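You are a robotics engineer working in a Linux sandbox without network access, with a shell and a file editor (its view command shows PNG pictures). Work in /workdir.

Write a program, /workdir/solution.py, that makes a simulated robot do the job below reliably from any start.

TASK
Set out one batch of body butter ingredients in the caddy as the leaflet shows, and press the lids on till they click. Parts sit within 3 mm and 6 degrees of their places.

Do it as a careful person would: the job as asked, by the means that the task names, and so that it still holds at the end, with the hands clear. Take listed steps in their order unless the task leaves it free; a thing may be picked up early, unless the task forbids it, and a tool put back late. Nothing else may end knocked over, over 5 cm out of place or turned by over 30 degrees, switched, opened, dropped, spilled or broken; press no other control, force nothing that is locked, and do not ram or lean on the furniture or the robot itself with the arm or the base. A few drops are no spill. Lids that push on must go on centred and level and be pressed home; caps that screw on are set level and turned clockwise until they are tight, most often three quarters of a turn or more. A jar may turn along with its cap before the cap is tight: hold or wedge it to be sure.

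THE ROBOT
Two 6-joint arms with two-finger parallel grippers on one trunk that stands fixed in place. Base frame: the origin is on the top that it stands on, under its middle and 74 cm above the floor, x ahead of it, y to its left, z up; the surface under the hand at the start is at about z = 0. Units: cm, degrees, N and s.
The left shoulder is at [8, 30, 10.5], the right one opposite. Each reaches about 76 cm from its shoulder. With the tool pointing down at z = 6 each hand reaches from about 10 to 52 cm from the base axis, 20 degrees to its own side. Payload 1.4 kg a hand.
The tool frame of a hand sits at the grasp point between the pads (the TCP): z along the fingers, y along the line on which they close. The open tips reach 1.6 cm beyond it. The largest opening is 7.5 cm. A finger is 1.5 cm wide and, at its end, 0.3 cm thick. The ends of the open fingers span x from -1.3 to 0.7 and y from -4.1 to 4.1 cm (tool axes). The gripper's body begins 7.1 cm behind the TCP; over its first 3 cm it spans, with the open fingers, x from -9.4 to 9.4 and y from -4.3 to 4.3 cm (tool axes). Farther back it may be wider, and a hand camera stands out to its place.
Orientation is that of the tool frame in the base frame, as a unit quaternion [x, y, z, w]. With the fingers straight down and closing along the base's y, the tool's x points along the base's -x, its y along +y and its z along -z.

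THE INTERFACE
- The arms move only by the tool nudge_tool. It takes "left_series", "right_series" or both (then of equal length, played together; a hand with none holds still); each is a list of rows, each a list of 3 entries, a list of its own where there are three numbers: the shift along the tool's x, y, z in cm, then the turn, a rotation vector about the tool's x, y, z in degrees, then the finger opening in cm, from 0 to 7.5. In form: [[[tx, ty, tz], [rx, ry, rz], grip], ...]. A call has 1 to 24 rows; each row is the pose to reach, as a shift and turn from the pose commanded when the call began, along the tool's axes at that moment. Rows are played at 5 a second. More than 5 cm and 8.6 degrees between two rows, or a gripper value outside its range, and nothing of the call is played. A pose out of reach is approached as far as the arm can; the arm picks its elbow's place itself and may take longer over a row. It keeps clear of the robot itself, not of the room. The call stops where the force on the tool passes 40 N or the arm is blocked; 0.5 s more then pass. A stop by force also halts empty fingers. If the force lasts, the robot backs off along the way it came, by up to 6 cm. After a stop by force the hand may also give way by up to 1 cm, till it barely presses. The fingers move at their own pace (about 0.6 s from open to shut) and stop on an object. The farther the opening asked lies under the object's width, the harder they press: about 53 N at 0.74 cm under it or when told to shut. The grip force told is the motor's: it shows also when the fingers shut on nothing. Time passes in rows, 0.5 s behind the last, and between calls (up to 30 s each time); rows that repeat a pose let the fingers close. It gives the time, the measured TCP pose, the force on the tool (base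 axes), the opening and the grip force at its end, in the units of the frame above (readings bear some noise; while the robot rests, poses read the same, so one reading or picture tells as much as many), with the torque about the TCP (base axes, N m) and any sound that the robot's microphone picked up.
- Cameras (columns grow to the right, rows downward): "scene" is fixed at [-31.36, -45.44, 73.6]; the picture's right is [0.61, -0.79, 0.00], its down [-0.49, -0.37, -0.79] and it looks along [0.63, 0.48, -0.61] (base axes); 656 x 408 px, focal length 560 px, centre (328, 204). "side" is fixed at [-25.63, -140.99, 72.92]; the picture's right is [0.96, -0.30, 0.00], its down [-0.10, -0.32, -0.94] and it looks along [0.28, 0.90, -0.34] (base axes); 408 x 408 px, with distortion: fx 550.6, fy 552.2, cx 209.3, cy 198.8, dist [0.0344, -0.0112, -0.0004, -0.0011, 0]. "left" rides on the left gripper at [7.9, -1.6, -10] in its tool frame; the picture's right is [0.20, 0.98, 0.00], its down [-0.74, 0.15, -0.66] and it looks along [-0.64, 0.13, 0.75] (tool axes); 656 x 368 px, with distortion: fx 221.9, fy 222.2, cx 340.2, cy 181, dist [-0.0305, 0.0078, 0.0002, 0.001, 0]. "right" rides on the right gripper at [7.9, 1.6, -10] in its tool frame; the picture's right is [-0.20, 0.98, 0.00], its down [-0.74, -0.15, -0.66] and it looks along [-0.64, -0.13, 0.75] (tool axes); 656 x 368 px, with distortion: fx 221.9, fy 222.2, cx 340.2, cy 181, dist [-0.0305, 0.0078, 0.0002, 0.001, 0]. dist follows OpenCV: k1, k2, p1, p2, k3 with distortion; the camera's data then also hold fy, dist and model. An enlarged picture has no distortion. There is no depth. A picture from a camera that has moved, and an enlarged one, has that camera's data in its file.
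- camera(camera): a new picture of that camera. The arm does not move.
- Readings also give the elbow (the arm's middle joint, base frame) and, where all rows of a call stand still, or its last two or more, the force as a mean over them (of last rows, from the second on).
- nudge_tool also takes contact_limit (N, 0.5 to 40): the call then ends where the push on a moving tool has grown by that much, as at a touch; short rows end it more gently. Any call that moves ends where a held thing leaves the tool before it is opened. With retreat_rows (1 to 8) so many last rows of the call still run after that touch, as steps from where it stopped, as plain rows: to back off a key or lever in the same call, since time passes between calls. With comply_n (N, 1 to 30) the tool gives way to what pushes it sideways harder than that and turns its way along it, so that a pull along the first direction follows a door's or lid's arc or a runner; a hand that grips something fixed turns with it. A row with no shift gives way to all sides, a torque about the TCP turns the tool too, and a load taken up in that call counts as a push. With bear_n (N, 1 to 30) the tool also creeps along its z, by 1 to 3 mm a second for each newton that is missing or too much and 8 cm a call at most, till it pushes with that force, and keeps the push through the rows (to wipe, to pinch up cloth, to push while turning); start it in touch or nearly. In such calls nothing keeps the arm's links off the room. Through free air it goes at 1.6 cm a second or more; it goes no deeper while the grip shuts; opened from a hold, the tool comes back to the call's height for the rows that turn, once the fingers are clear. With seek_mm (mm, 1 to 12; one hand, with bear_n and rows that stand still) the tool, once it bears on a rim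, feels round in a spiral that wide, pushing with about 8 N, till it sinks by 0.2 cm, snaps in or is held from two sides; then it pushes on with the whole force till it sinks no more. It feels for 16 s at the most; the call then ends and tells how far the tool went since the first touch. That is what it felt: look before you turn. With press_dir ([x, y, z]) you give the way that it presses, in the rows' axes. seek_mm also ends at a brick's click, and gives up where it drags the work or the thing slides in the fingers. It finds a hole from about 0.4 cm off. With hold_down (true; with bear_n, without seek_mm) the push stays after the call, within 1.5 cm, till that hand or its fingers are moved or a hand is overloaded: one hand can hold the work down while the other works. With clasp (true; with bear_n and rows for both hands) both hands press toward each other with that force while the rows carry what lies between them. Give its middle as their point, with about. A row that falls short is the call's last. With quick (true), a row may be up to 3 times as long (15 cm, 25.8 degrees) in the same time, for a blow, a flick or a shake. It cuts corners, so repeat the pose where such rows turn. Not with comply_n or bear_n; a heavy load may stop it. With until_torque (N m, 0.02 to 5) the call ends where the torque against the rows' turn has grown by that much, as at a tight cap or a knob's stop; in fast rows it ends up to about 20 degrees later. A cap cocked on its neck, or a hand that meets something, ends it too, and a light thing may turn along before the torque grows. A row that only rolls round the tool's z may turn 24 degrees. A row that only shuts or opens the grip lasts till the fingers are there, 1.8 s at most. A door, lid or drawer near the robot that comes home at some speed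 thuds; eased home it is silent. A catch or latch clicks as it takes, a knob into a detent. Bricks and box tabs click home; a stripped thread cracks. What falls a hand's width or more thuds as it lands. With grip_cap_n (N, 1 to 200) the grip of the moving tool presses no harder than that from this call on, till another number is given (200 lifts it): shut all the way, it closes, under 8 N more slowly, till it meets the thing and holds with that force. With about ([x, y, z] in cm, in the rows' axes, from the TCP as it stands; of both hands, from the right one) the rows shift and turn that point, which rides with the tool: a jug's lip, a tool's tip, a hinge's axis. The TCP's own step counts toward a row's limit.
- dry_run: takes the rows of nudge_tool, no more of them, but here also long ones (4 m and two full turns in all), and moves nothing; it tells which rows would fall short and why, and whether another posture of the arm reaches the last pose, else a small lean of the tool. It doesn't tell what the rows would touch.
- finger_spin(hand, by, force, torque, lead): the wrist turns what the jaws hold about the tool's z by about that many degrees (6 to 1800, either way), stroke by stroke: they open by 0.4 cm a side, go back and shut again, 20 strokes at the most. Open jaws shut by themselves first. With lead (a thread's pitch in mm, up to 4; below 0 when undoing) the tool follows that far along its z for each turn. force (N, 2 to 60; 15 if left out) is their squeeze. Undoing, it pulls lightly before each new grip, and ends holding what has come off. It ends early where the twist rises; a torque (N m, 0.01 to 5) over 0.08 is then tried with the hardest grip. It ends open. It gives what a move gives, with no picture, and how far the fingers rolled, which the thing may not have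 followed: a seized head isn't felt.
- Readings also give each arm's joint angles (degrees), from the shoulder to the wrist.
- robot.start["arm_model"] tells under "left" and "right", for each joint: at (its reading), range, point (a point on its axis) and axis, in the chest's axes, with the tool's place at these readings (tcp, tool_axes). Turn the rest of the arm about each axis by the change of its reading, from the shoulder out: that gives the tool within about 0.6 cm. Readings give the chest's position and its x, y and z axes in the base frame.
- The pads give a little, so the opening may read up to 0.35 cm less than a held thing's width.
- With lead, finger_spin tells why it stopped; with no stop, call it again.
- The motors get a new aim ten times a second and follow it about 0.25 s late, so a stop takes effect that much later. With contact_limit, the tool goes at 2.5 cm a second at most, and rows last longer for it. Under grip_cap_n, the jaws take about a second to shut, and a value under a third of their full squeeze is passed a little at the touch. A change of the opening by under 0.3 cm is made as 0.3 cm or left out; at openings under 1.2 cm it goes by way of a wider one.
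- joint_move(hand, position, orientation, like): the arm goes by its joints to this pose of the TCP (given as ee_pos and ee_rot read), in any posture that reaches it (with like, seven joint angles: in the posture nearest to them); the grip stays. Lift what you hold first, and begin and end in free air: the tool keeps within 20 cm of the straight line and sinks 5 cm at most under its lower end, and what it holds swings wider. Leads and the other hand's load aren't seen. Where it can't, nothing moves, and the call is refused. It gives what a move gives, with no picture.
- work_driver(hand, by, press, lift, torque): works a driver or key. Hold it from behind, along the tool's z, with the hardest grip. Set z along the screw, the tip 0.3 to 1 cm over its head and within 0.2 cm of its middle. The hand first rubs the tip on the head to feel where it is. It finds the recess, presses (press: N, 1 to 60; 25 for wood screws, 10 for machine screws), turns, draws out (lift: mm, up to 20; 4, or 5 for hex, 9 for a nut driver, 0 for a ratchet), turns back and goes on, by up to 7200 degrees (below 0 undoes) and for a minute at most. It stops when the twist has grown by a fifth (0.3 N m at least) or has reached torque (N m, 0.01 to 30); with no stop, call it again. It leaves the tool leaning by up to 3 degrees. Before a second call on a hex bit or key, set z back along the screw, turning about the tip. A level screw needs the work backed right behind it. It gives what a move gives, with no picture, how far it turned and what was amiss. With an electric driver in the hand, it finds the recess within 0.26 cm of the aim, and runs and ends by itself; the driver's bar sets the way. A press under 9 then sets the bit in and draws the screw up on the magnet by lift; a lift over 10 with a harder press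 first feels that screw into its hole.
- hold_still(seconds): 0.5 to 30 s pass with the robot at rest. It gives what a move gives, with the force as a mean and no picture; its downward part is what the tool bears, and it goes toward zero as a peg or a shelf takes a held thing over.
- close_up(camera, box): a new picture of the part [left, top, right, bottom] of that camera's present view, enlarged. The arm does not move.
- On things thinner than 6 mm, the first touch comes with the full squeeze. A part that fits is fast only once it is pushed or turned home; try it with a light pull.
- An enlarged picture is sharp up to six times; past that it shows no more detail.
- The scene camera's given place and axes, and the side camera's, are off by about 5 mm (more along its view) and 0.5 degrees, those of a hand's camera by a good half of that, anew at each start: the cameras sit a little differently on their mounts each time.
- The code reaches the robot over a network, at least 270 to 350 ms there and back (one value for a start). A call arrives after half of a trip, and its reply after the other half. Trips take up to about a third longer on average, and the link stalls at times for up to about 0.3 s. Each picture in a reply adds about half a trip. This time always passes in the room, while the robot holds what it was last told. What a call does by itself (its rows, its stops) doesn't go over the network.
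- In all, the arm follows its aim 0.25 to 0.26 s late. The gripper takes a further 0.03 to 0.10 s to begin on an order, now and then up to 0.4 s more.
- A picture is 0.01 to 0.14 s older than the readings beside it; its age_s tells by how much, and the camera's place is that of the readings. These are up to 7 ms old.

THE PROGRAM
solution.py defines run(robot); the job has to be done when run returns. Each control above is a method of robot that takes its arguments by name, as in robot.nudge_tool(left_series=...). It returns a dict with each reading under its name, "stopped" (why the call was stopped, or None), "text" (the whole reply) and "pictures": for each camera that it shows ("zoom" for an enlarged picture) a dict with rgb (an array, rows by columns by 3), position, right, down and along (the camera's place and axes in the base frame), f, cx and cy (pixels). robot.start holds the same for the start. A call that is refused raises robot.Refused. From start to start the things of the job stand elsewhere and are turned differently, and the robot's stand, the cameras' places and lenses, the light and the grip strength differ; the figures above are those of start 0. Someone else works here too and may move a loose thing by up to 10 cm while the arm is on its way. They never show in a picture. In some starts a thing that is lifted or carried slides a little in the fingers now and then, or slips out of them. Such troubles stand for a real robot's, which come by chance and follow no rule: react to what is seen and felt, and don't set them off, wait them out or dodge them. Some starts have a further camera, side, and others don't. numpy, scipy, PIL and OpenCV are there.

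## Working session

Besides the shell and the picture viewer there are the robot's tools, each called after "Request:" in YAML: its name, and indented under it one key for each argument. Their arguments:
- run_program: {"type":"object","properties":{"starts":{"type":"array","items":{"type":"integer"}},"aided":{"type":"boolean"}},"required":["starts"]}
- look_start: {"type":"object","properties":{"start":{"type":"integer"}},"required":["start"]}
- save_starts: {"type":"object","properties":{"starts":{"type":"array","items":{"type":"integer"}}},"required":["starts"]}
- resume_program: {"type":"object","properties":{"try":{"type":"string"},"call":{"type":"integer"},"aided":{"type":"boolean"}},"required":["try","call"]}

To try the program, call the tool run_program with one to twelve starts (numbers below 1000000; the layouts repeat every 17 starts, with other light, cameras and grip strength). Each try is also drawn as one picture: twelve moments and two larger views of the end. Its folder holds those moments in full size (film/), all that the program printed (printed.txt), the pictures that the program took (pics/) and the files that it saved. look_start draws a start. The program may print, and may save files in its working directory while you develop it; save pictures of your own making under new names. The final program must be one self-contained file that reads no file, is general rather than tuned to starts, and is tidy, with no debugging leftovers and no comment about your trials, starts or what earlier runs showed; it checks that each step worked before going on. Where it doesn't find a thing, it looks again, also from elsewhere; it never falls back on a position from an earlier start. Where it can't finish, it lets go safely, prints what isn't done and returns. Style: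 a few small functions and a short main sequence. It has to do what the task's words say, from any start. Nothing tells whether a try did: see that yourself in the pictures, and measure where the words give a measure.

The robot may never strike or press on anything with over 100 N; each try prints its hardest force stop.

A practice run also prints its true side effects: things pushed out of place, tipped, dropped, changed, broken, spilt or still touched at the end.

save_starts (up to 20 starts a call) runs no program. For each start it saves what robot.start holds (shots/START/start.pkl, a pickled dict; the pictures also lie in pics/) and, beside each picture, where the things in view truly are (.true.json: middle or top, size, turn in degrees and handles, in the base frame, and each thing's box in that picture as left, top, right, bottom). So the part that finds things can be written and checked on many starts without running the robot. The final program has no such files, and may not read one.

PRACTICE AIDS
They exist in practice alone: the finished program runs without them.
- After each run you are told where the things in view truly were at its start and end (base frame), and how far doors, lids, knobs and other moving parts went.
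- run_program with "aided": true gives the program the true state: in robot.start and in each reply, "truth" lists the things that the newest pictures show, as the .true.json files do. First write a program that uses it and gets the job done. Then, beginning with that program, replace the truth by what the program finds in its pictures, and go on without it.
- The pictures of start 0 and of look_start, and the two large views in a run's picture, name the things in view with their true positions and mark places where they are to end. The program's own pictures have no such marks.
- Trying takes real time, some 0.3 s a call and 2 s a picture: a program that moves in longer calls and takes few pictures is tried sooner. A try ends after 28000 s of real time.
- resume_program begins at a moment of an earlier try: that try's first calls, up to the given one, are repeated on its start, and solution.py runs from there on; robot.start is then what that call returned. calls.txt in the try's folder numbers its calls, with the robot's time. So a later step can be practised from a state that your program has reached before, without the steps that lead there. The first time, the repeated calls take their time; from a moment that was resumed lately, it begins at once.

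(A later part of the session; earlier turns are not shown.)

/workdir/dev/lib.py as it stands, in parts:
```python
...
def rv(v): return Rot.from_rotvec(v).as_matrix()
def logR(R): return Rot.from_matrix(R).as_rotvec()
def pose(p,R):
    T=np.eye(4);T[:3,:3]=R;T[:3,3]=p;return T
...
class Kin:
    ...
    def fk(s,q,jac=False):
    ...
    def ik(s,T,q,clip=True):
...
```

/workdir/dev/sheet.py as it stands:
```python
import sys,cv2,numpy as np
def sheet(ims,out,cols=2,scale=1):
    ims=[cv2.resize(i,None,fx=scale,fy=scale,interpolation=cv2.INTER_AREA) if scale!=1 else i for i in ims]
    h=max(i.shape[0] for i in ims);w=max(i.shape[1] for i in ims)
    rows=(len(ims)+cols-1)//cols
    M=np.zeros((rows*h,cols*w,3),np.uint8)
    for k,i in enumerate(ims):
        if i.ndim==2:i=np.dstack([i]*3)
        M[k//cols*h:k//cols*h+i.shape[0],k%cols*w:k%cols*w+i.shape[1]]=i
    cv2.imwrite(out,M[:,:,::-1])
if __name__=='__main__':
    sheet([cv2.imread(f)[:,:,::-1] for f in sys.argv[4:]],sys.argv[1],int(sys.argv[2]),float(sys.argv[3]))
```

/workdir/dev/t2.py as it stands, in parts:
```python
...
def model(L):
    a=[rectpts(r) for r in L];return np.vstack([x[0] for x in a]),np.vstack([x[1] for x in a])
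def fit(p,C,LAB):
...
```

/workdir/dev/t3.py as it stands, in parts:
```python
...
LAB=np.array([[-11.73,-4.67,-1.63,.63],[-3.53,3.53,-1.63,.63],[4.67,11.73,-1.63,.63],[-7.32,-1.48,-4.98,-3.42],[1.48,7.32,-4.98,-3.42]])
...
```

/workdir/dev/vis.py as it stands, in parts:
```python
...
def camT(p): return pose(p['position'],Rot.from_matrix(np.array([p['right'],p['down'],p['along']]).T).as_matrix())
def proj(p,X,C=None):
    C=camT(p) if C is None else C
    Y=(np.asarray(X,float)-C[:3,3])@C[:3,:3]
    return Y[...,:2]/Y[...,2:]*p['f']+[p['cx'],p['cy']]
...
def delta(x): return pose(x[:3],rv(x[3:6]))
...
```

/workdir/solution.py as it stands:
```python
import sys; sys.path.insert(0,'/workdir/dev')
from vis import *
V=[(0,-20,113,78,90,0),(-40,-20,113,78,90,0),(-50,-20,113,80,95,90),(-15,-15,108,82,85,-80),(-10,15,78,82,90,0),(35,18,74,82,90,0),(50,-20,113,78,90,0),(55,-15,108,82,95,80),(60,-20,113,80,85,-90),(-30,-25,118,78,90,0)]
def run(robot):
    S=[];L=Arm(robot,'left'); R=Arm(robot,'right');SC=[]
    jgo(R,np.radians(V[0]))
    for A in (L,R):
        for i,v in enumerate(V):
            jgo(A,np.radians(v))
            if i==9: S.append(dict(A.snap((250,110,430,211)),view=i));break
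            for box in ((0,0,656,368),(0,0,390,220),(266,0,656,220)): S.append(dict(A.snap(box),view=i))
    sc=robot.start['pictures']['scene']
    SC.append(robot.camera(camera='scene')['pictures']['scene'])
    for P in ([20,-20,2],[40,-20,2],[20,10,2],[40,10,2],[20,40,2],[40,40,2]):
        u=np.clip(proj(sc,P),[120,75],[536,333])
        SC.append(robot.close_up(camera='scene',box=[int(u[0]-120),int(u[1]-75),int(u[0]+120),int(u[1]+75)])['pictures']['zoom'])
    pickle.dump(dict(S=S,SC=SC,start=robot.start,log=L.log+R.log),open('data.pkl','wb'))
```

```bash
cd /workdir
cat > dev/data.py <<'E'
import pickle,json,glob,numpy as np
RUNS=sorted(glob.glob('/workdir/runs/01[01]_start*'))
def load(k): return pickle.load(open(RUNS[k]+'/data.pkl','rb'))
def truth(n):
    T={}
    for f in glob.glob(f'/workdir/shots/{n%17}/pics/*.true.json'):
        for t in json.load(open(f))['things']: T[(t['name'],tuple(np.round(t['centre'])))]=t
    T=list(T.values());yb=[0,0,0,0,0][0]
    yb=[19,-1,-1,-1,29,-1,-1,9,-1,-1,4,-1,4,-1,9,9,29][n%17]
    extra=[('clove vial',[21.6,yb+8.5,4.5]),('cocoa butter disc',[36.6,yb+20,1.8]),('cocoa butter disc',[44.1,yb+27.5,1.8])]
    if n%17==3: extra.append(('pot lid',[17.4,-22,1.7]))
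    if n%17==16: extra.append(('coconut oil disc',[28.3,63.1,1.4]))
    for nm,c in extra:
        if not any(t['name']==nm and np.linalg.norm(np.subtract(t['centre'],c))<1 for t in T):T.append(dict(name=nm,centre=c,tilt=0))
    return T,yb
E
cat > dev/t6.py <<'E'
from t3 import *
import data
np.set_printoptions(suppress=True,linewidth=200)
def calib(k,o,H,q0):
    def mk(p):
        b=k.fk(q0)[:3,3]-k.fk(q0+p[:6])[:3,3]+p[12:15]
        return lambda q:pose(b,np.eye(3))@k.fk(q+p[:6])@H@delta(p[6:12])
    def res(p,pr=True):
        f=mk(p);r=[]
        for x in o:
            E=np.linalg.inv(x['CAD'])@f(x['qq'])@np.linalg.inv(x['C'])
            r.append(np.r_[E[:3,3],np.degrees(logR(E[:3,:3]))*.4])
        r=np.array(r)
        if not pr:return r
        return np.r_[r.ravel()/.1,p[:6]/[.02,.02,.02,.1,.02,.02],p[6:9]/.25,p[9:12]/.005,p[12:15]/1.5]
    r=least_squares(res,np.zeros(15),loss='soft_l1');return r.x,res(r.x,False)
for n in range(17):
    D=data.load(n);T,yb=data.truth(n);c=[t for t in T if 'caddy' in t['name']][0]
    CAD=pose(c['centre'][:2]+[3.5],rv([0,0,np.radians(c['yaw'])]))
    for side in('left','right'):
        k=Kin(D['start'],side);S=[s for s in D['S'] if s['side']==side];o=[]
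        H=np.mean([np.linalg.inv(x['T'])@camT(x) for x in S],0);H[:3,:3]=Rot.from_matrix(H[:3,:3]).as_matrix()
        for s in S:
            if s['f']>300: continue
            C=np.linalg.inv(CAD)@camT(s)
            uv=proj(s,model(LAB)[0],C);Y=(model(LAB)[0]-C[:3,3])@C[:3,:3]
            if ((uv>0)&(uv<[656,250])&(Y[:,2:]>3)).all(1).mean()<.6:continue
            f=fit(s,C,LAB)
            if f and f[1].sum()>80 and f[4]<.25: o.append(dict(CAD=CAD,C=f[0],qq=k.ik(camT(s)@np.linalg.inv(H),s['q'],False)[0]))
        if len(o)<2:print(n,side,len(o));continue
        p,R=calib(k,o,H,k.q0)
        print(n,side[0],len(o),'dq',np.degrees(p[:6]).round(1),'he',p[6:9].round(2),'b',p[12:].round(2),'rms',R.std(0).round(2))
E
cd dev; time python3 t6.py
```

```text
0 l 3 dq [ 0.2 -0.2 -0.6 -3.8 -0.2  0. ] he [-0.14 -0.16 -0.26] b [-0.14 -0.09  0.29] rms [0.05 0.01 0.06 0.16 0.03 0.11]
0 right 1
1 l 5 dq [ 0.8 -0.3 -0.2  2.2  2.6 -0. ] he [-0.23  0.05 -0.  ] b [-0.05 -0.12 -0.05] rms [0.06 0.06 0.25 0.1  0.15 0.06]
1 r 5 dq [ 0.6 -0.4 -0.4 -1.1  1.6 -0.2] he [-0.06  0.35  0.36] b [ 0.04  0.16 -0.04] rms [0.18 0.19 0.15 0.12 0.14 0.14]
2 l 5 dq [ 0.4 -0.2 -0.3  2.3  0.5 -0.4] he [0.02 0.16 0.16] b [ 0.1  -0.19 -0.02] rms [0.07 0.1  0.17 0.15 0.12 0.06]
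2 r 5 dq [ 0.3 -0.7 -0.7 -1.1  1.7 -1.1] he [ 0.12  0.02 -0.06] b [ 0.04 -0.11  0.38] rms [0.16 0.13 0.15 0.06 0.16 0.1 ]
3 l 4 dq [ 1.5 -0.1  0.8  2.2  1.6  4.5] he [0.13 0.11 0.21] b [ 0.33 -0.08 -0.71] rms [0.05 0.57 0.42 0.69 0.27 0.11]
3 r 4 dq [ 0.8 -0.1 -0.3  0.4  2.4 -0.4] he [-0.25 -0.07 -0.06] b [-0.08  0.36  0.1 ] rms [0.12 0.08 0.06 0.08 0.14 0.08]
4 l 6 dq [-0.8 -0.1 -0.5 -3.7 -2.9 -1.6] he [-0.09 -0.04 -0.07] b [-0.51  1.64  0.35] rms [0.07 0.08 0.08 0.18 0.17 0.1 ]
4 right 1
5 l 4 dq [ 1.8  1.1  0.7 -2.3  1.5  3.1] he [0.02 0.14 0.44] b [ 0.59  0.36 -0.34] rms [0.17 0.11 0.2  0.18 0.15 0.15]
5 r 3 dq [ 0.5 -1.8 -0.1  2.4  0.5  4.3] he [-0.57  0.8   1.18] b [-1.07  0.09  0.33] rms [0.08 0.1  0.1  0.17 0.36 0.46]
6 l 5 dq [ 0.7 -0.4 -0.2  1.9  1.9 -0.2] he [-0.06  0.09  0.03] b [-0.02 -0.15  0.33] rms [0.06 0.07 0.19 0.13 0.11 0.04]
6 r 5 dq [ 0.7 -0.3 -0.5  0.8  2.7 -0.5] he [0.04 0.31 0.19] b [0.   0.03 0.  ] rms [0.06 0.04 0.13 0.14 0.13 0.04]
7 l 5 dq [ 0.5 -0.  -0.6  2.5  0.2 -0.4] he [-0.07  0.18  0.22] b [ 0.17 -0.37 -0.1 ] rms [0.07 0.04 0.1  0.1  0.09 0.05]
7 r 4 dq [-0.  -0.7  0.2 -0.2  1.7 -2.2] he [0.   0.35 0.27] b [-0.36 -0.07 -0.23] rms [0.12 0.09 0.06 0.06 0.1  0.05]
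8 l 5 dq [ 0.3 -0.2 -0.3  0.4  0.9  0.9] he [-0.39 -0.03 -0.05] b [-0.05 -0.07  0.  ] rms [0.06 0.05 0.17 0.11 0.1  0.04]
8 r 3 dq [-0.1  0.5 -0.3 -3.1 -0.1  0.8] he [0.17 0.22 0.44] b [ 0.25  0.1  -0.73] rms [0.16 0.06 0.04 0.14 0.13 0.08]
9 l 3 dq [-3.   5.  -0.  -3.7  0.3  0.2] he [-0.06  0.36  0.38] b [-0.93  3.26 -0.17] rms [1.23 0.92 0.59 1.4  0.47 0.54]
9 r 3 dq [-0.5 -0.6 -0.4 -4.4  1.3  1.4] he [-0.02  0.07  0.09] b [-0.34  0.04 -0.08] rms [0.04 0.09 0.12 0.07 0.14 0.09]
10 l 6 dq [-0.1 -0.1 -0.4  2.  -0.5  0.4] he [ 0.  -0.1 -0.2] b [ 0.01 -0.05  0.54] rms [0.07 0.06 0.12 0.13 0.1  0.03]
10 r 3 dq [ 0.3 -0.4  0.1  2.8  1.3 -0.2] he [-0.01  0.23  0.19] b [-0.13  0.04  0.01] rms [0.02 0.02 0.03 0.04 0.06 0.07]
11 l 5 dq [-0.3 -0.1 -0.1 -0.5 -1.3  1.5] he [-0.1   0.13  0.14] b [ 0.01 -0.18 -0.37] rms [0.08 0.1  0.25 0.14 0.11 0.06]
11 r 5 dq [ 0.1 -0.2 -0.3  0.9 -0.6  2. ] he [0.08 0.09 0.06] b [0.07 0.11 0.15] rms [0.07 0.06 0.22 0.18 0.16 0.07]
12 l 5 dq [ 0.1 -0.4 -0.6  2.2  0.5 -1.1] he [ 0.26 -0.19 -0.19] b [-0.   -0.25  0.3 ] rms [0.11 0.05 0.1  0.12 0.15 0.08]
12 r 4 dq [ 0.6 -0.8 -0.2 -0.2  2.8 -0.1] he [0.28 0.25 0.22] b [-0.11  0.11  0.21] rms [0.35 0.35 0.2  0.11 0.29 0.33]
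13 l 5 dq [-0.7 -0.4 -0.5 -0.5 -0.3  1.1] he [ 0.15 -0.15 -0.23] b [-0.26  0.01 -0.03] rms [0.06 0.08 0.13 0.13 0.08 0.06]
13 r 4 dq [ 0.4 -0.4 -0.1 -1.   0.6  0.4] he [0.23 0.05 0.03] b [-0.04  0.13  0.06] rms [0.03 0.03 0.06 0.12 0.08 0.03]
14 l 4 dq [ 0.1  0.  -0.4 -3.2 -0.   3.3] he [-0.01 -0.06 -0.07] b [ 0.03 -0.05 -0.16] rms [0.03 0.02 0.07 0.17 0.08 0.06]
14 r 4 dq [ 0.7 -0.1 -0.2 -0.9  1.5 -2.5] he [0.18 0.28 0.41] b [ 0.21 -0.08 -0.08] rms [0.16 0.11 0.03 0.17 0.1  0.08]
15 l 3 dq [ 0.1 -0.5 -0.1  4.6 -0.1 -1.2] he [ 0.11 -0.14 -0.17] b [-0.05  0.03  0.53] rms [0.06 0.02 0.08 0.11 0.06 0.08]
15 r 4 dq [-0.5 -0.4  0.   0.1 -1.7  0.2] he [ 0.03 -0.14 -0.16] b [-0.05  0.16  0.06] rms [0.14 0.1  0.03 0.11 0.1  0.07]
16 l 6 dq [-0.7 -0.4 -0.4  0.2 -1.3 -0.4] he [ 0.04 -0.14 -0.23] b [-0.04  0.14  0.14] rms [0.05 0.04 0.05 0.14 0.06 0.11]
16 r 2 dq [ 0.8  0.4 -0.1 -3.4  1.9 -0.1] he [0.33 0.06 0.05] b [-0.04 -0.01 -0.19] rms [0.02 0.01 0.02 0.03 0.01 0.01]
real	0m13.832s
user	0m13.548s
sys	0m0.317s
```

```bash
cd /workdir && ls -la . dev v | head -150 && wc -l dev/*.py
```

```text
.:
total 40
drwxr-xr-x  8 agent agent 4096 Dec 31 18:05 .
drwxr-xr-x 22 root  root  4096 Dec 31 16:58 ..
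drwxr-xr-x  3 agent agent 4096 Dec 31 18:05 dev
drwxr-xr-x  2 agent agent 4096 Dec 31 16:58 pics
drwxr-xr-x 27 agent agent 4096 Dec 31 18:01 runs
drwxr-xr-x 19 agent agent 4096 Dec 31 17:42 shots
-rw-r--r--  1 agent agent 1103 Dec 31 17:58 solution.py
drwxr-xr-x  3 agent agent 4096 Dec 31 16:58 start0
drwxr-xr-x  2 agent agent 4096 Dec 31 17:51 v

dev:
total 2624
drwxr-xr-x 3 agent agent    4096 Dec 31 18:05 .
drwxr-xr-x 8 agent agent    4096 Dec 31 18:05 ..
drwxr-xr-x 2 agent agent    4096 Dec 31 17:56 __pycache__
-rw-r--r-- 1 agent agent 2592128 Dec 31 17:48 cadmed.npy
-rw-r--r-- 1 agent agent     862 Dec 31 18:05 data.py
-rw-r--r-- 1 agent agent   32310 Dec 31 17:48 err.pkl
-rw-r--r-- 1 agent agent    3662 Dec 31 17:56 lib.py
-rw-r--r-- 1 agent agent    1533 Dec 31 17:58 mock.py
-rw-r--r-- 1 agent agent     564 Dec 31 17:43 mont.py
-rw-r--r-- 1 agent agent     621 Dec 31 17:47 sheet.py
-rw-r--r-- 1 agent agent     763 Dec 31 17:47 t1.py
-rw-r--r-- 1 agent agent    2606 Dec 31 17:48 t2.py
-rw-r--r-- 1 agent agent    1928 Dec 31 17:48 t3.py
-rw-r--r-- 1 agent agent    1294 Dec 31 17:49 t4.py
-rw-r--r-- 1 agent agent    1231 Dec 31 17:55 t5.py
-rw-r--r-- 1 agent agent    1680 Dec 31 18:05 t6.py
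-rw-r--r-- 1 agent agent    2079 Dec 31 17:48 vis.py

v:
total 13192
drwxr-xr-x 2 agent agent    4096 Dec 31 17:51 .
drwxr-xr-x 8 agent agent    4096 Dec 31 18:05 ..
-rw-r--r-- 1 agent agent 2149094 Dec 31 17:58 a.png
-rw-r--r-- 1 agent agent 2089337 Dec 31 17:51 b.png
-rw-r--r-- 1 agent agent 2454331 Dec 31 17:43 m0.png
-rw-r--r-- 1 agent agent 2604414 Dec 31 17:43 m1.png
-rw-r--r-- 1 agent agent 2114970 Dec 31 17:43 m2.png
-rw-r--r-- 1 agent agent 1133440 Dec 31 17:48 r1.png
-rw-r--r-- 1 agent agent  940212 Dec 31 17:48 r36.png
   15 dev/data.py
   68 dev/lib.py
   28 dev/mock.py
   11 dev/mont.py
   12 dev/sheet.py
   16 dev/t1.py
   46 dev/t2.py
   31 dev/t3.py
   25 dev/t4.py
   19 dev/t5.py
   32 dev/t6.py
   43 dev/vis.py
  346 total
```

```bash
cd /workdir && cat dev/lib.py dev/vis.py dev/data.py dev/mock.py solution.py
```

```text
import numpy as np, pickle, os, cv2
from scipy.spatial.transform import Rotation as Rot
def rv(v): return Rot.from_rotvec(v).as_matrix()
def logR(R): return Rot.from_matrix(R).as_rotvec()
def pose(p,R):
    T=np.eye(4);T[:3,:3]=R;T[:3,3]=p;return T
DOWN=np.diag([-1.,1,-1])
def toolR(yaw=0,lean=0,roll=0):
    # yaw about z; lean: fingers point outward (forward) ; roll sideways
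    return rv([0,0,np.radians(yaw)])@rv([0,-np.radians(lean),0])@rv([np.radians(roll),0,0])@DOWN
J=[0,1,3,4,5,6]
class Kin:
    def __init__(s,start,side):
        m=start['arm_model'][side]; c=np.array(start['chest position'])
        s.q0=np.radians(np.array(m['at'])[J]); s.lim=np.radians(np.array(m['range'])[J])
        s.pt=np.array(m['point'])[J]+c; s.ax=np.array(m['axis'])[J]; s.ax/=np.linalg.norm(s.ax,axis=1)[:,None]
        s.T0=pose(np.array(m['tcp'])+c,Rot.from_matrix(np.array(m['tool_axes']).T).as_matrix())
    def fk(s,q,jac=False):
        R=np.eye(3);t=np.zeros(3);A=[];P=[]
        for a,p,d in zip(s.ax,s.pt,q-s.q0):
            A.append(R@a);P.append(R@p+t)
            Rj=cv2.Rodrigues(a*d)[0]; t=t+R@(p-Rj@p); R=R@Rj
        T=pose(t,R)@s.T0
        if not jac: return T
        A=np.array(A);P=np.array(P)
        return T,np.vstack([np.cross(A,T[:3,3]-P).T,A.T]),P
    def ik(s,T,q,clip=True):
        q=np.array(q,float)
        for i in range(60):
            F,Jm,_=s.fk(q,True)
            e=np.r_[T[:3,3]-F[:3,3],20*cv2.Rodrigues(T[:3,:3]@F[:3,:3].T)[0].ravel()]
            if np.linalg.norm(e)<1e-3: return q,True
            Jm[3:]*=20
            d=np.linalg.solve(Jm.T@Jm+.5*np.eye(6),Jm.T@e)
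            q+=d*min(1,.4/np.abs(d).max())
            if clip:q=np.clip(q,s.lim[:,0],s.lim[:,1])
        return q,False
class Arm:
    def __init__(s,robot,side):
        s.robot=robot;s.side=side;s.kin=Kin(robot.start,side);s.log=[];s.read(robot.start);s.cmd=s.T.copy();s.grip=7.5
    def read(s,r):
        k=s.side;s.r=r
        s.T=pose(r[k+'_ee_pos'],Rot.from_quat(r[k+'_ee_rot']).as_matrix()); s.q=np.radians(np.array(r[k+'_joint angles'])[J])
    def path(s,Ts,grip=None,**kw):
        if grip is not None:s.grip=grip
        while Ts:
            part,Ts=Ts[:24],Ts[24:]
            I=np.linalg.inv(s.cmd)
            rows=[[list(map(float,(I@T)[:3,3])),list(map(float,np.degrees(logR((I@T)[:3,:3])))),s.grip] for T in part]
            r=s.robot.nudge_tool(**{s.side+'_series':rows},**kw);s.read(r);s.cmd=part[-1].copy()
            s.log.append(dict(cmd=s.cmd.copy(),r={k:v for k,v in r.items() if k!='pictures'}))
            if r['stopped']: print('stopped',r['stopped']); break
        return r
    def go(s,T,step=3,hold=0,**kw):
        d=T[:3,3]-s.cmd[:3,3];w=logR(T[:3,:3]@s.cmd[:3,:3].T)
        n=int(max(1,np.ceil(np.linalg.norm(d)/step),np.ceil(np.degrees(np.linalg.norm(w))/8)))
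        return s.path([pose(s.cmd[:3,3]+d*k/n,rv(w*k/n)@s.cmd[:3,:3]) for k in range(1,n+1)]+[T]*hold,**kw)
    def snap(s,box=(0,0,656,368)):
        r=s.robot.close_up(camera=s.side,box=list(box)); p=r['pictures']['zoom']
        return dict(p,T=s.T.copy(),q=s.q.copy(),cmd=s.cmd.copy(),side=s.side,truth=r.get('truth'),opening=s.r[s.side+'_opening'])
def pace(Ts,step=4.,turn=8.):
    c=np.r_[0,np.cumsum([max(np.linalg.norm(a[:3,3]-b[:3,3])/step,np.degrees(np.linalg.norm(logR(a[:3,:3].T@b[:3,:3])))/turn) for a,b in zip(Ts,Ts[1:])])]
    n=max(1,int(np.ceil(c[-1])));return np.interp(np.linspace(0,c[-1],n+1)[1:],c,np.linspace(0,1,len(Ts)))
def jgo(A,q,hold=1):
    q0=A.kin.ik(A.cmd,A.q,False)[0]
    u=pace([A.kin.fk(q0+(q-q0)*k) for k in np.linspace(0,1,40)],3.5,7)
    Ts=[A.kin.fk(q0+(q-q0)*k) for k in u]
    return A.path(Ts+Ts[-1:]*hold)
from lib import *
from sheet import sheet
from scipy.optimize import least_squares
from scipy.ndimage import map_coordinates
def camT(p): return pose(p['position'],Rot.from_matrix(np.array([p['right'],p['down'],p['along']]).T).as_matrix())
def proj(p,X,C=None):
    C=camT(p) if C is None else C
    Y=(np.asarray(X,float)-C[:3,3])@C[:3,:3]
    return Y[...,:2]/Y[...,2:]*p['f']+[p['cx'],p['cy']]
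def back(p,uv,z,C=None):
    C=camT(p) if C is None else C
    uv=np.asarray(uv,float)
    d=np.concatenate([(uv-[p['cx'],p['cy']])/p['f'],np.ones(uv.shape[:-1]+(1,))],-1)@C[:3,:3].T
    return C[:3,3]+d*((z-C[2,3])/d[...,2:])
def rect(p,xs,ys,z,C=None):
    X,Y=np.meshgrid(xs,ys,indexing='ij')
    uv=proj(p,np.dstack([X,Y,0*X+z]),C).astype('f4')
    return cv2.remap(p['rgb'],uv[...,0],uv[...,1],cv2.INTER_CUBIC)
def edges(img,uv,nrm,reach,sign=1,sigma=.8):
    t=np.arange(-reach,reach+.01,.5)
    P=uv[:,None]+nrm[:,None]*t[None,:,None]
    v=cv2.remap(img,P[...,0].astype('f4'),P[...,1].astype('f4'),cv2.INTER_LINEAR,borderValue=(np.nan,)*3)
    g=np.gradient(v,axis=1)*2
    if g.ndim==3: g=np.linalg.norm(g,axis=2)
    else: g=np.abs(g) if sign==0 else g*sign
    g=np.nan_to_num(g)
    k=np.clip(g.argmax(1),1,len(t)-2);i=np.arange(len(k))
    a,b,c=g[i,k-1],g[i,k],g[i,k+1]
    off=np.clip((a-c)/(2*np.minimum(a-2*b+c,-1e-6)),-1,1)
    return t[k]+.5*off,b
def delta(x): return pose(x[:3],rv(x[3:6]))
def xf(T,X): return np.asarray(X,float)@T[:3,:3].T+T[:3,3]
def rectpts(r,n=(14,5)):
    # r = u0,u1,v0,v1 ; returns points, outward normals
    u=np.linspace(r[0],r[1],n[0]+2)[1:-1];v=np.linspace(r[2],r[3],n[1]+2)[1:-1]
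    P=[(a,r[2]) for a in u]+[(a,r[3]) for a in u]+[(r[0],b) for b in v]+[(r[1],b) for b in v]
    N=[(0,-1)]*len(u)+[(0,1)]*len(u)+[(-1,0)]*len(v)+[(1,0)]*len(v)
    return np.c_[P,np.zeros(len(P))],np.c_[N,np.zeros(len(P))]
def imnorm(p,X,N,C):
    Tn=np.cross(N,[0,0,1.])
    uv=proj(p,X,C);t=proj(p,X+.01*Tn,C)-uv;n=np.c_[t[:,1],-t[:,0]];n/=np.linalg.norm(n,axis=1)[:,None]
    n*=np.sign(((proj(p,X+.01*N,C)-uv)*n).sum(1))[:,None]
    return uv,n
import pickle,json,glob,numpy as np
RUNS=sorted(glob.glob('/workdir/runs/01[01]_start*'))
def load(k): return pickle.load(open(RUNS[k]+'/data.pkl','rb'))
def truth(n):
    T={}
    for f in glob.glob(f'/workdir/shots/{n%17}/pics/*.true.json'):
        for t in json.load(open(f))['things']: T[(t['name'],tuple(np.round(t['centre'])))]=t
    T=list(T.values());yb=[0,0,0,0,0][0]
    yb=[19,-1,-1,-1,29,-1,-1,9,-1,-1,4,-1,4,-1,9,9,29][n%17]
    extra=[('clove vial',[21.6,yb+8.5,4.5]),('cocoa butter disc',[36.6,yb+20,1.8]),('cocoa butter disc',[44.1,yb+27.5,1.8])]
    if n%17==3: extra.append(('pot lid',[17.4,-22,1.7]))
    if n%17==16: extra.append(('coconut oil disc',[28.3,63.1,1.4]))
    for nm,c in extra:
        if not any(t['name']==nm and np.linalg.norm(np.subtract(t['centre'],c))<1 for t in T):T.append(dict(name=nm,centre=c,tilt=0))
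    return T,yb
from vis import *
class Mock:
    class Refused(Exception):pass
    def __init__(s,n):
        s.start=pickle.load(open(f'/workdir/shots/{n%17}/start.pkl','rb'));s.r={k:v for k,v in s.start.items()};s.n=0;s.t=0
        s.T={k:pose(s.r[k+'_ee_pos'],Rot.from_quat(s.r[k+'_ee_rot']).as_matrix()) for k in('left','right')}
        s.K={k:Kin(s.start,k) for k in s.T};s.q={k:s.K[k].q0 for k in s.T}
    def nudge_tool(s,**kw):
        for k in s.T:
            rows=kw.get(k+'_series')
            if not rows:continue
            assert len(rows)<=24;s.t+=len(rows)*.2+1
            pp=np.zeros(6)
            for r in rows:
                v=np.r_[r[0],r[1]];assert np.linalg.norm((v-pp)[:3])<=5 and np.linalg.norm((v-pp)[3:])<=8.6,(v,pp);pp=v
                T=s.T[k]@pose(v[:3],rv(np.radians(v[3:])));s.q[k],ok=s.K[k].ik(T,s.q[k]);assert ok,np.degrees(s.q[k])
            s.T[k]=T;s.r[k+'_ee_pos']=T[:3,3].tolist();s.r[k+'_ee_rot']=Rot.from_matrix(T[:3,:3]).as_quat().tolist()
            s.r[k+'_joint angles']=np.insert(np.degrees(s.q[k]),2,0).tolist();s.r[k+'_opening']=rows[-1][2]
        return dict(s.r)
    def hold_still(s,**kw):return dict(s.r)
    def camera(s,camera):return dict(pictures=s.start["pictures"])
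    def close_up(s,camera,box):
        assert all(0<=b for b in box);return dict(pictures=dict(zoom=s.start['pictures'][camera]))
if __name__=='__main__':
    import runpy,sys
    os.chdir('/tmp')
    for n in sys.argv[1:]:
        m=Mock(int(n));runpy.run_path('/workdir/solution.py')['run'](m);print('ok',m.t)
import sys; sys.path.insert(0,'/workdir/dev')
from vis import *
V=[(0,-20,113,78,90,0),(-40,-20,113,78,90,0),(-50,-20,113,80,95,90),(-15,-15,108,82,85,-80),(-10,15,78,82,90,0),(35,18,74,82,90,0),(50,-20,113,78,90,0),(55,-15,108,82,95,80),(60,-20,113,80,85,-90),(-30,-25,118,78,90,0)]
def run(robot):
    S=[];L=Arm(robot,'left'); R=Arm(robot,'right');SC=[]
    jgo(R,np.radians(V[0]))
    for A in (L,R):
        for i,v in enumerate(V):
            jgo(A,np.radians(v))
            if i==9: S.append(dict(A.snap((250,110,430,211)),view=i));break
            for box in ((0,0,656,368),(0,0,390,220),(266,0,656,220)): S.append(dict(A.snap(box),view=i))
    sc=robot.start['pictures']['scene']
    SC.append(robot.camera(camera='scene')['pictures']['scene'])
    for P in ([20,-20,2],[40,-20,2],[20,10,2],[40,10,2],[20,40,2],[40,40,2]):
        u=np.clip(proj(sc,P),[120,75],[536,333])
        SC.append(robot.close_up(camera='scene',box=[int(u[0]-120),int(u[1]-75),int(u[0]+120),int(u[1]+75)])['pictures']['zoom'])
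    pickle.dump(dict(S=S,SC=SC,start=robot.start,log=L.log+R.log),open('data.pkl','wb'))
```

View /workdir/start0/pics/000_scene.png

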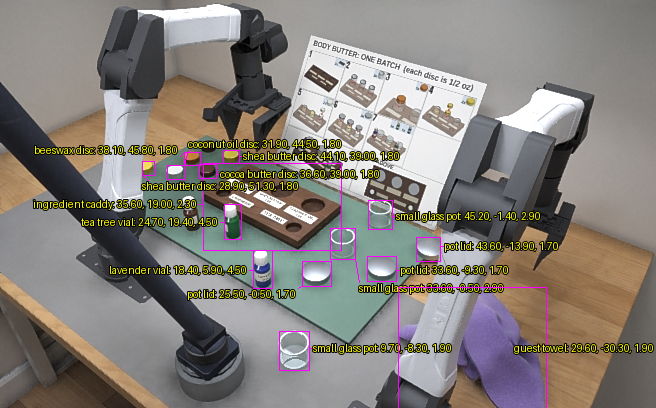

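```bash
cd /workdir && ls start0/pics shots/0 shots/0/pics runs; python3 -c "
import json
d=json.load(open('shots/0/pics/'+[f for f in __import__('os').listdir('shots/0/pics') if 'scene.true' in f][0]))
for k,v in d.items():
    if k!='things': print(k,v)
for t in d['things']: print(t)
"; cat dev/t6.py dev/t3.py dev/sheet.py
```

```text
runs:
002_start0
003_start0
004_start0
004_start17
005_start15
006_start0
007_start0
009_start106
010_start119
010_start120
010_start121
010_start122
010_start123
010_start124
010_start125
010_start126
010_start127
010_start128
010_start129
010_start130
011_start131
011_start132
011_start133
011_start134
011_start135

shots/0:
pics
start.pkl

shots/0/pics:
000_left.json
000_left.png
000_left.true.json
000_right.json
000_right.png
000_right.true.json
000_scene.json
000_scene.png
000_scene.true.json
000_side.json
000_side.png
000_side.true.json

start0/pics:
000_left.json
000_left.png
000_right.json
000_right.png
000_scene.json
000_scene.png
000_side.json
000_side.png
time_s 0.0
{'name': 'ingredient caddy', 'centre': [35.6, 19.0, 2.3], 'size': [25.6, 14.0, 2.5], 'yaw': -90.0, 'tilt': 0, 'foot_top_z': [1.0, 3.5], 'box': [203, 163, 341, 250]}
{'name': 'small glass pot', 'centre': [45.2, -1.4, 2.9], 'size': [4.6, 4.6, 3.8], 'yaw': -88.0, 'tilt': 0, 'foot_top_z': [1.0, 4.8], 'box': [368, 200, 392, 229]}
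{'name': 'small glass pot', 'centre': [33.6, -0.5, 2.9], 'size': [4.6, 4.6, 3.8], 'yaw': -90.0, 'tilt': 0, 'foot_top_z': [1.0, 4.8], 'box': [330, 228, 355, 257]}
{'name': 'small glass pot', 'centre': [9.7, -8.3, 1.9], 'size': [4.6, 4.6, 3.8], 'yaw': -28.0, 'tilt': 0, 'foot_top_z': [0.0, 3.8], 'box': [279, 331, 309, 370]}
{'name': 'beeswax disc', 'centre': [38.1, 45.8, 1.8], 'size': [3.6, 3.6, 1.5], 'yaw': 1.0, 'tilt': 0, 'foot_top_z': [1.0, 2.5], 'box': [184, 152, 200, 165]}
{'name': 'shea butter disc', 'centre': [44.1, 39.0, 1.8], 'size': [3.6, 3.6, 1.5], 'yaw': -90.0, 'tilt': 0, 'foot_top_z': [1.0, 2.5], 'box': [223, 150, 239, 163]}
{'name': 'shea butter disc', 'centre': [28.9, 51.3, 1.8], 'size': [3.6, 3.6, 1.5], 'yaw': -21.0, 'tilt': 0, 'foot_top_z': [1.0, 2.5], 'box': [142, 161, 154, 175]}
{'name': 'coconut oil disc', 'centre': [16.8, 41.8, 1.8], 'size': [3.6, 3.6, 1.5], 'yaw': 47.0, 'tilt': 0, 'foot_top_z': [1.1, 2.6]}
{'name': 'coconut oil disc', 'centre': [31.9, 44.5, 1.8], 'size': [3.6, 3.6, 1.5], 'yaw': -113.0, 'tilt': 0, 'foot_top_z': [1.0, 2.5], 'box': [167, 165, 184, 179]}
{'name': 'lavender vial', 'centre': [18.4, 5.9, 4.5], 'size': [2.9, 2.9, 7.0], 'yaw': -25.0, 'tilt': 0, 'foot_top_z': [1.1, 8.0], 'box': [253, 250, 272, 288]}
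{'name': 'tea tree vial', 'centre': [24.7, 19.4, 4.5], 'size': [2.9, 2.9, 7.0], 'yaw': -176.0, 'tilt': 0, 'foot_top_z': [1.0, 8.0], 'box': [224, 204, 241, 239]}
{'name': 'pot lid', 'centre': [43.6, -13.9, 1.7], 'size': [5.2, 5.2, 1.3], 'yaw': -103.0, 'tilt': 0, 'foot_top_z': [1.0, 2.3], 'box': [416, 237, 440, 261]}
{'name': 'pot lid', 'centre': [33.6, -9.3, 1.7], 'size': [5.2, 5.2, 1.3], 'yaw': -90.0, 'tilt': 0, 'foot_top_z': [1.0, 2.3], 'box': [367, 256, 396, 281]}
{'name': 'pot lid', 'centre': [25.5, -0.5, 1.7], 'size': [5.2, 5.2, 1.3], 'yaw': -29.0, 'tilt': 0, 'foot_top_z': [1.0, 2.4], 'box': [302, 261, 331, 286]}
{'name': 'cocoa butter disc', 'centre': [36.6, 39.0, 1.8], 'size': [3.6, 3.6, 1.5], 'yaw': -90.0, 'tilt': 0, 'foot_top_z': [1.0, 2.5], 'box': [199, 164, 216, 178]}
{'name': 'guest towel', 'centre': [29.6, -30.3, 1.9], 'corners': [[18.6, -41.2, 0.7], [28.4, -41.3, 0.8], [40.9, -27.2, 0.3], [22.4, -19.6, 1.3]], 'top_z': 5.4, 'own_corners': [[24.0, -19.4, 0.3], [22.4, -33.2, 1.9], [18.6, -41.2, 0.7], [31.4, -20.6, 5.0]], 'lies_open': 0.33, 'box': [398, 287, 546, 408]}
from t3 import *
import data
np.set_printoptions(suppress=True,linewidth=200)
def calib(k,o,H,q0):
    def mk(p):
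        b=k.fk(q0)[:3,3]-k.fk(q0+p[:6])[:3,3]+p[12:15]
        return lambda q:pose(b,np.eye(3))@k.fk(q+p[:6])@H@delta(p[6:12])
    def res(p,pr=True):
        f=mk(p);r=[]
        for x in o:
            E=np.linalg.inv(x['CAD'])@f(x['qq'])@np.linalg.inv(x['C'])
            r.append(np.r_[E[:3,3],np.degrees(logR(E[:3,:3]))*.4])
        r=np.array(r)
        if not pr:return r
        return np.r_[r.ravel()/.1,p[:6]/[.02,.02,.02,.1,.02,.02],p[6:9]/.25,p[9:12]/.005,p[12:15]/1.5]
    r=least_squares(res,np.zeros(15),loss='soft_l1');return r.x,res(r.x,False)
for n in range(17):
    D=data.load(n);T,yb=data.truth(n);c=[t for t in T if 'caddy' in t['name']][0]
    CAD=pose(c['centre'][:2]+[3.5],rv([0,0,np.radians(c['yaw'])]))
    for side in('left','right'):
        k=Kin(D['start'],side);S=[s for s in D['S'] if s['side']==side];o=[]
        H=np.mean([np.linalg.inv(x['T'])@camT(x) for x in S],0);H[:3,:3]=Rot.from_matrix(H[:3,:3]).as_matrix()
        for s in S:
            if s['f']>300: continue
            C=np.linalg.inv(CAD)@camT(s)
            uv=proj(s,model(LAB)[0],C);Y=(model(LAB)[0]-C[:3,3])@C[:3,:3]
            if ((uv>0)&(uv<[656,250])&(Y[:,2:]>3)).all(1).mean()<.6:continue
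            f=fit(s,C,LAB)
            if f and f[1].sum()>80 and f[4]<.25: o.append(dict(CAD=CAD,C=f[0],qq=k.ik(camT(s)@np.linalg.inv(H),s['q'],False)[0]))
        if len(o)<2:print(n,side,len(o));continue
        p,R=calib(k,o,H,k.q0)
        print(n,side[0],len(o),'dq',np.degrees(p[:6]).round(1),'he',p[6:9].round(2),'b',p[12:].round(2),'rms',R.std(0).round(2))
from t2 import *
LAB=np.array([[-11.73,-4.67,-1.63,.63],[-3.53,3.53,-1.63,.63],[4.67,11.73,-1.63,.63],[-7.32,-1.48,-4.98,-3.42],[1.48,7.32,-4.98,-3.42]])
if __name__=='__main__':
  S=[]
  for d in ('004_start0','004_start17'):
    for s in pickle.load(open(f'/workdir/runs/{d}/data.pkl','rb'))['S']: s['run']=d;S.append(s)
  for it in range(2):
    F=[fit(p,np.linalg.inv(CAD)@camT(p),LAB) for p in S]
    G=[i for i,f in enumerate(F) if f and f[1].sum()>100 and f[4]<.25*S[i]['f']/215];print(len(G),len(S),np.median([F[i][4] for i in G]))
    from scipy.sparse import lil_matrix
    def res(x):
        L=x[:20].reshape(5,4);X,N=model(L);o=[]
        for k,i in enumerate(G):
            C,ok,tg,n,_=F[i];o.append(((proj(S[i],X[ok],C@delta(x[20+6*k:26+6*k]))-tg[ok])*n[ok]).sum(1))
        return np.concatenate(o+[100*np.array([L[0,0]+L[0,1]+16.4,L[2,0]+L[2,1]-16.4,L[0,2]+L[0,3]+1,L[2,2]+L[2,3]+1])])
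    x0=np.r_[LAB.ravel(),np.zeros(6*len(G))];m=len(res(x0));Sp=lil_matrix((m,len(x0)));Sp[:,:20]=1;a=0
    for k,i in enumerate(G):b=a+F[i][1].sum();Sp[a:b,20+6*k:26+6*k]=1;a=b
    r=least_squares(res,x0,jac_sparsity=Sp,loss='soft_l1',f_scale=.2,x_scale='jac',max_nfev=100);LAB=r.x[:20].reshape(5,4);print(LAB.round(3),np.median(np.abs(r.fun)))
  O=[]
  for i in G:
    s=S[i];C=CAD@F[i][0];Cr=camT(s);E=C@np.linalg.inv(Cr);Tt=E@s['T']
    print(s['run'][9:],i%35,np.degrees(s['q']).round(0),'dTCP',(Tt[:3,3]-s['T'][:3,3]).round(2),'rot',np.degrees(logR(E[:3,:3])).round(1),'in tool',np.degrees(logR(s['T'][:3,:3].T@Tt[:3,:3])).round(1))
    O.append(dict(run=s['run'],q=s['q'],T=s['T'],C=C,Cr=Cr,i=i%35,cmd=s['cmd']))
  pickle.dump(O,open('err.pkl','wb'))
  # wells and outline
  for i in G:
    if S[i]['f']<400: continue
    s=S[i];C=F[i][0]
    if i%35 in(1,4) :
      xs=np.arange(-9,9,.02);ys=np.arange(-15,15,.02)
      cv2.imwrite(f'../v/r{i}.png',np.clip(rect(s,ys,xs,0,C).transpose(1,0,2)[::-1,:,::-1]*1.8,0,255))
import sys,cv2,numpy as np
def sheet(ims,out,cols=2,scale=1):
    ims=[cv2.resize(i,None,fx=scale,fy=scale,interpolation=cv2.INTER_AREA) if scale!=1 else i for i in ims]
    h=max(i.shape[0] for i in ims);w=max(i.shape[1] for i in ims)
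    rows=(len(ims)+cols-1)//cols
    M=np.zeros((rows*h,cols*w,3),np.uint8)
    for k,i in enumerate(ims):
        if i.ndim==2:i=np.dstack([i]*3)
        M[k//cols*h:k//cols*h+i.shape[0],k%cols*w:k%cols*w+i.shape[1]]=i
    cv2.imwrite(out,M[:,:,::-1])
if __name__=='__main__':
    sheet([cv2.imread(f)[:,:,::-1] for f in sys.argv[4:]],sys.argv[1],int(sys.argv[2]),float(sys.argv[3]))
```

```bash
cd /workdir/dev && cat > t7.py <<'E'
from vis import *
import data,sys
D=data.load(int(sys.argv[1]))
S=[s for s in D['S'] if s['side']==sys.argv[2] and s['f']<300]
sheet([s['rgb'] for s in S[:8]],'../v/a.png',2)
E
python3 t7.py 5 left
```

```text
(no output)
```

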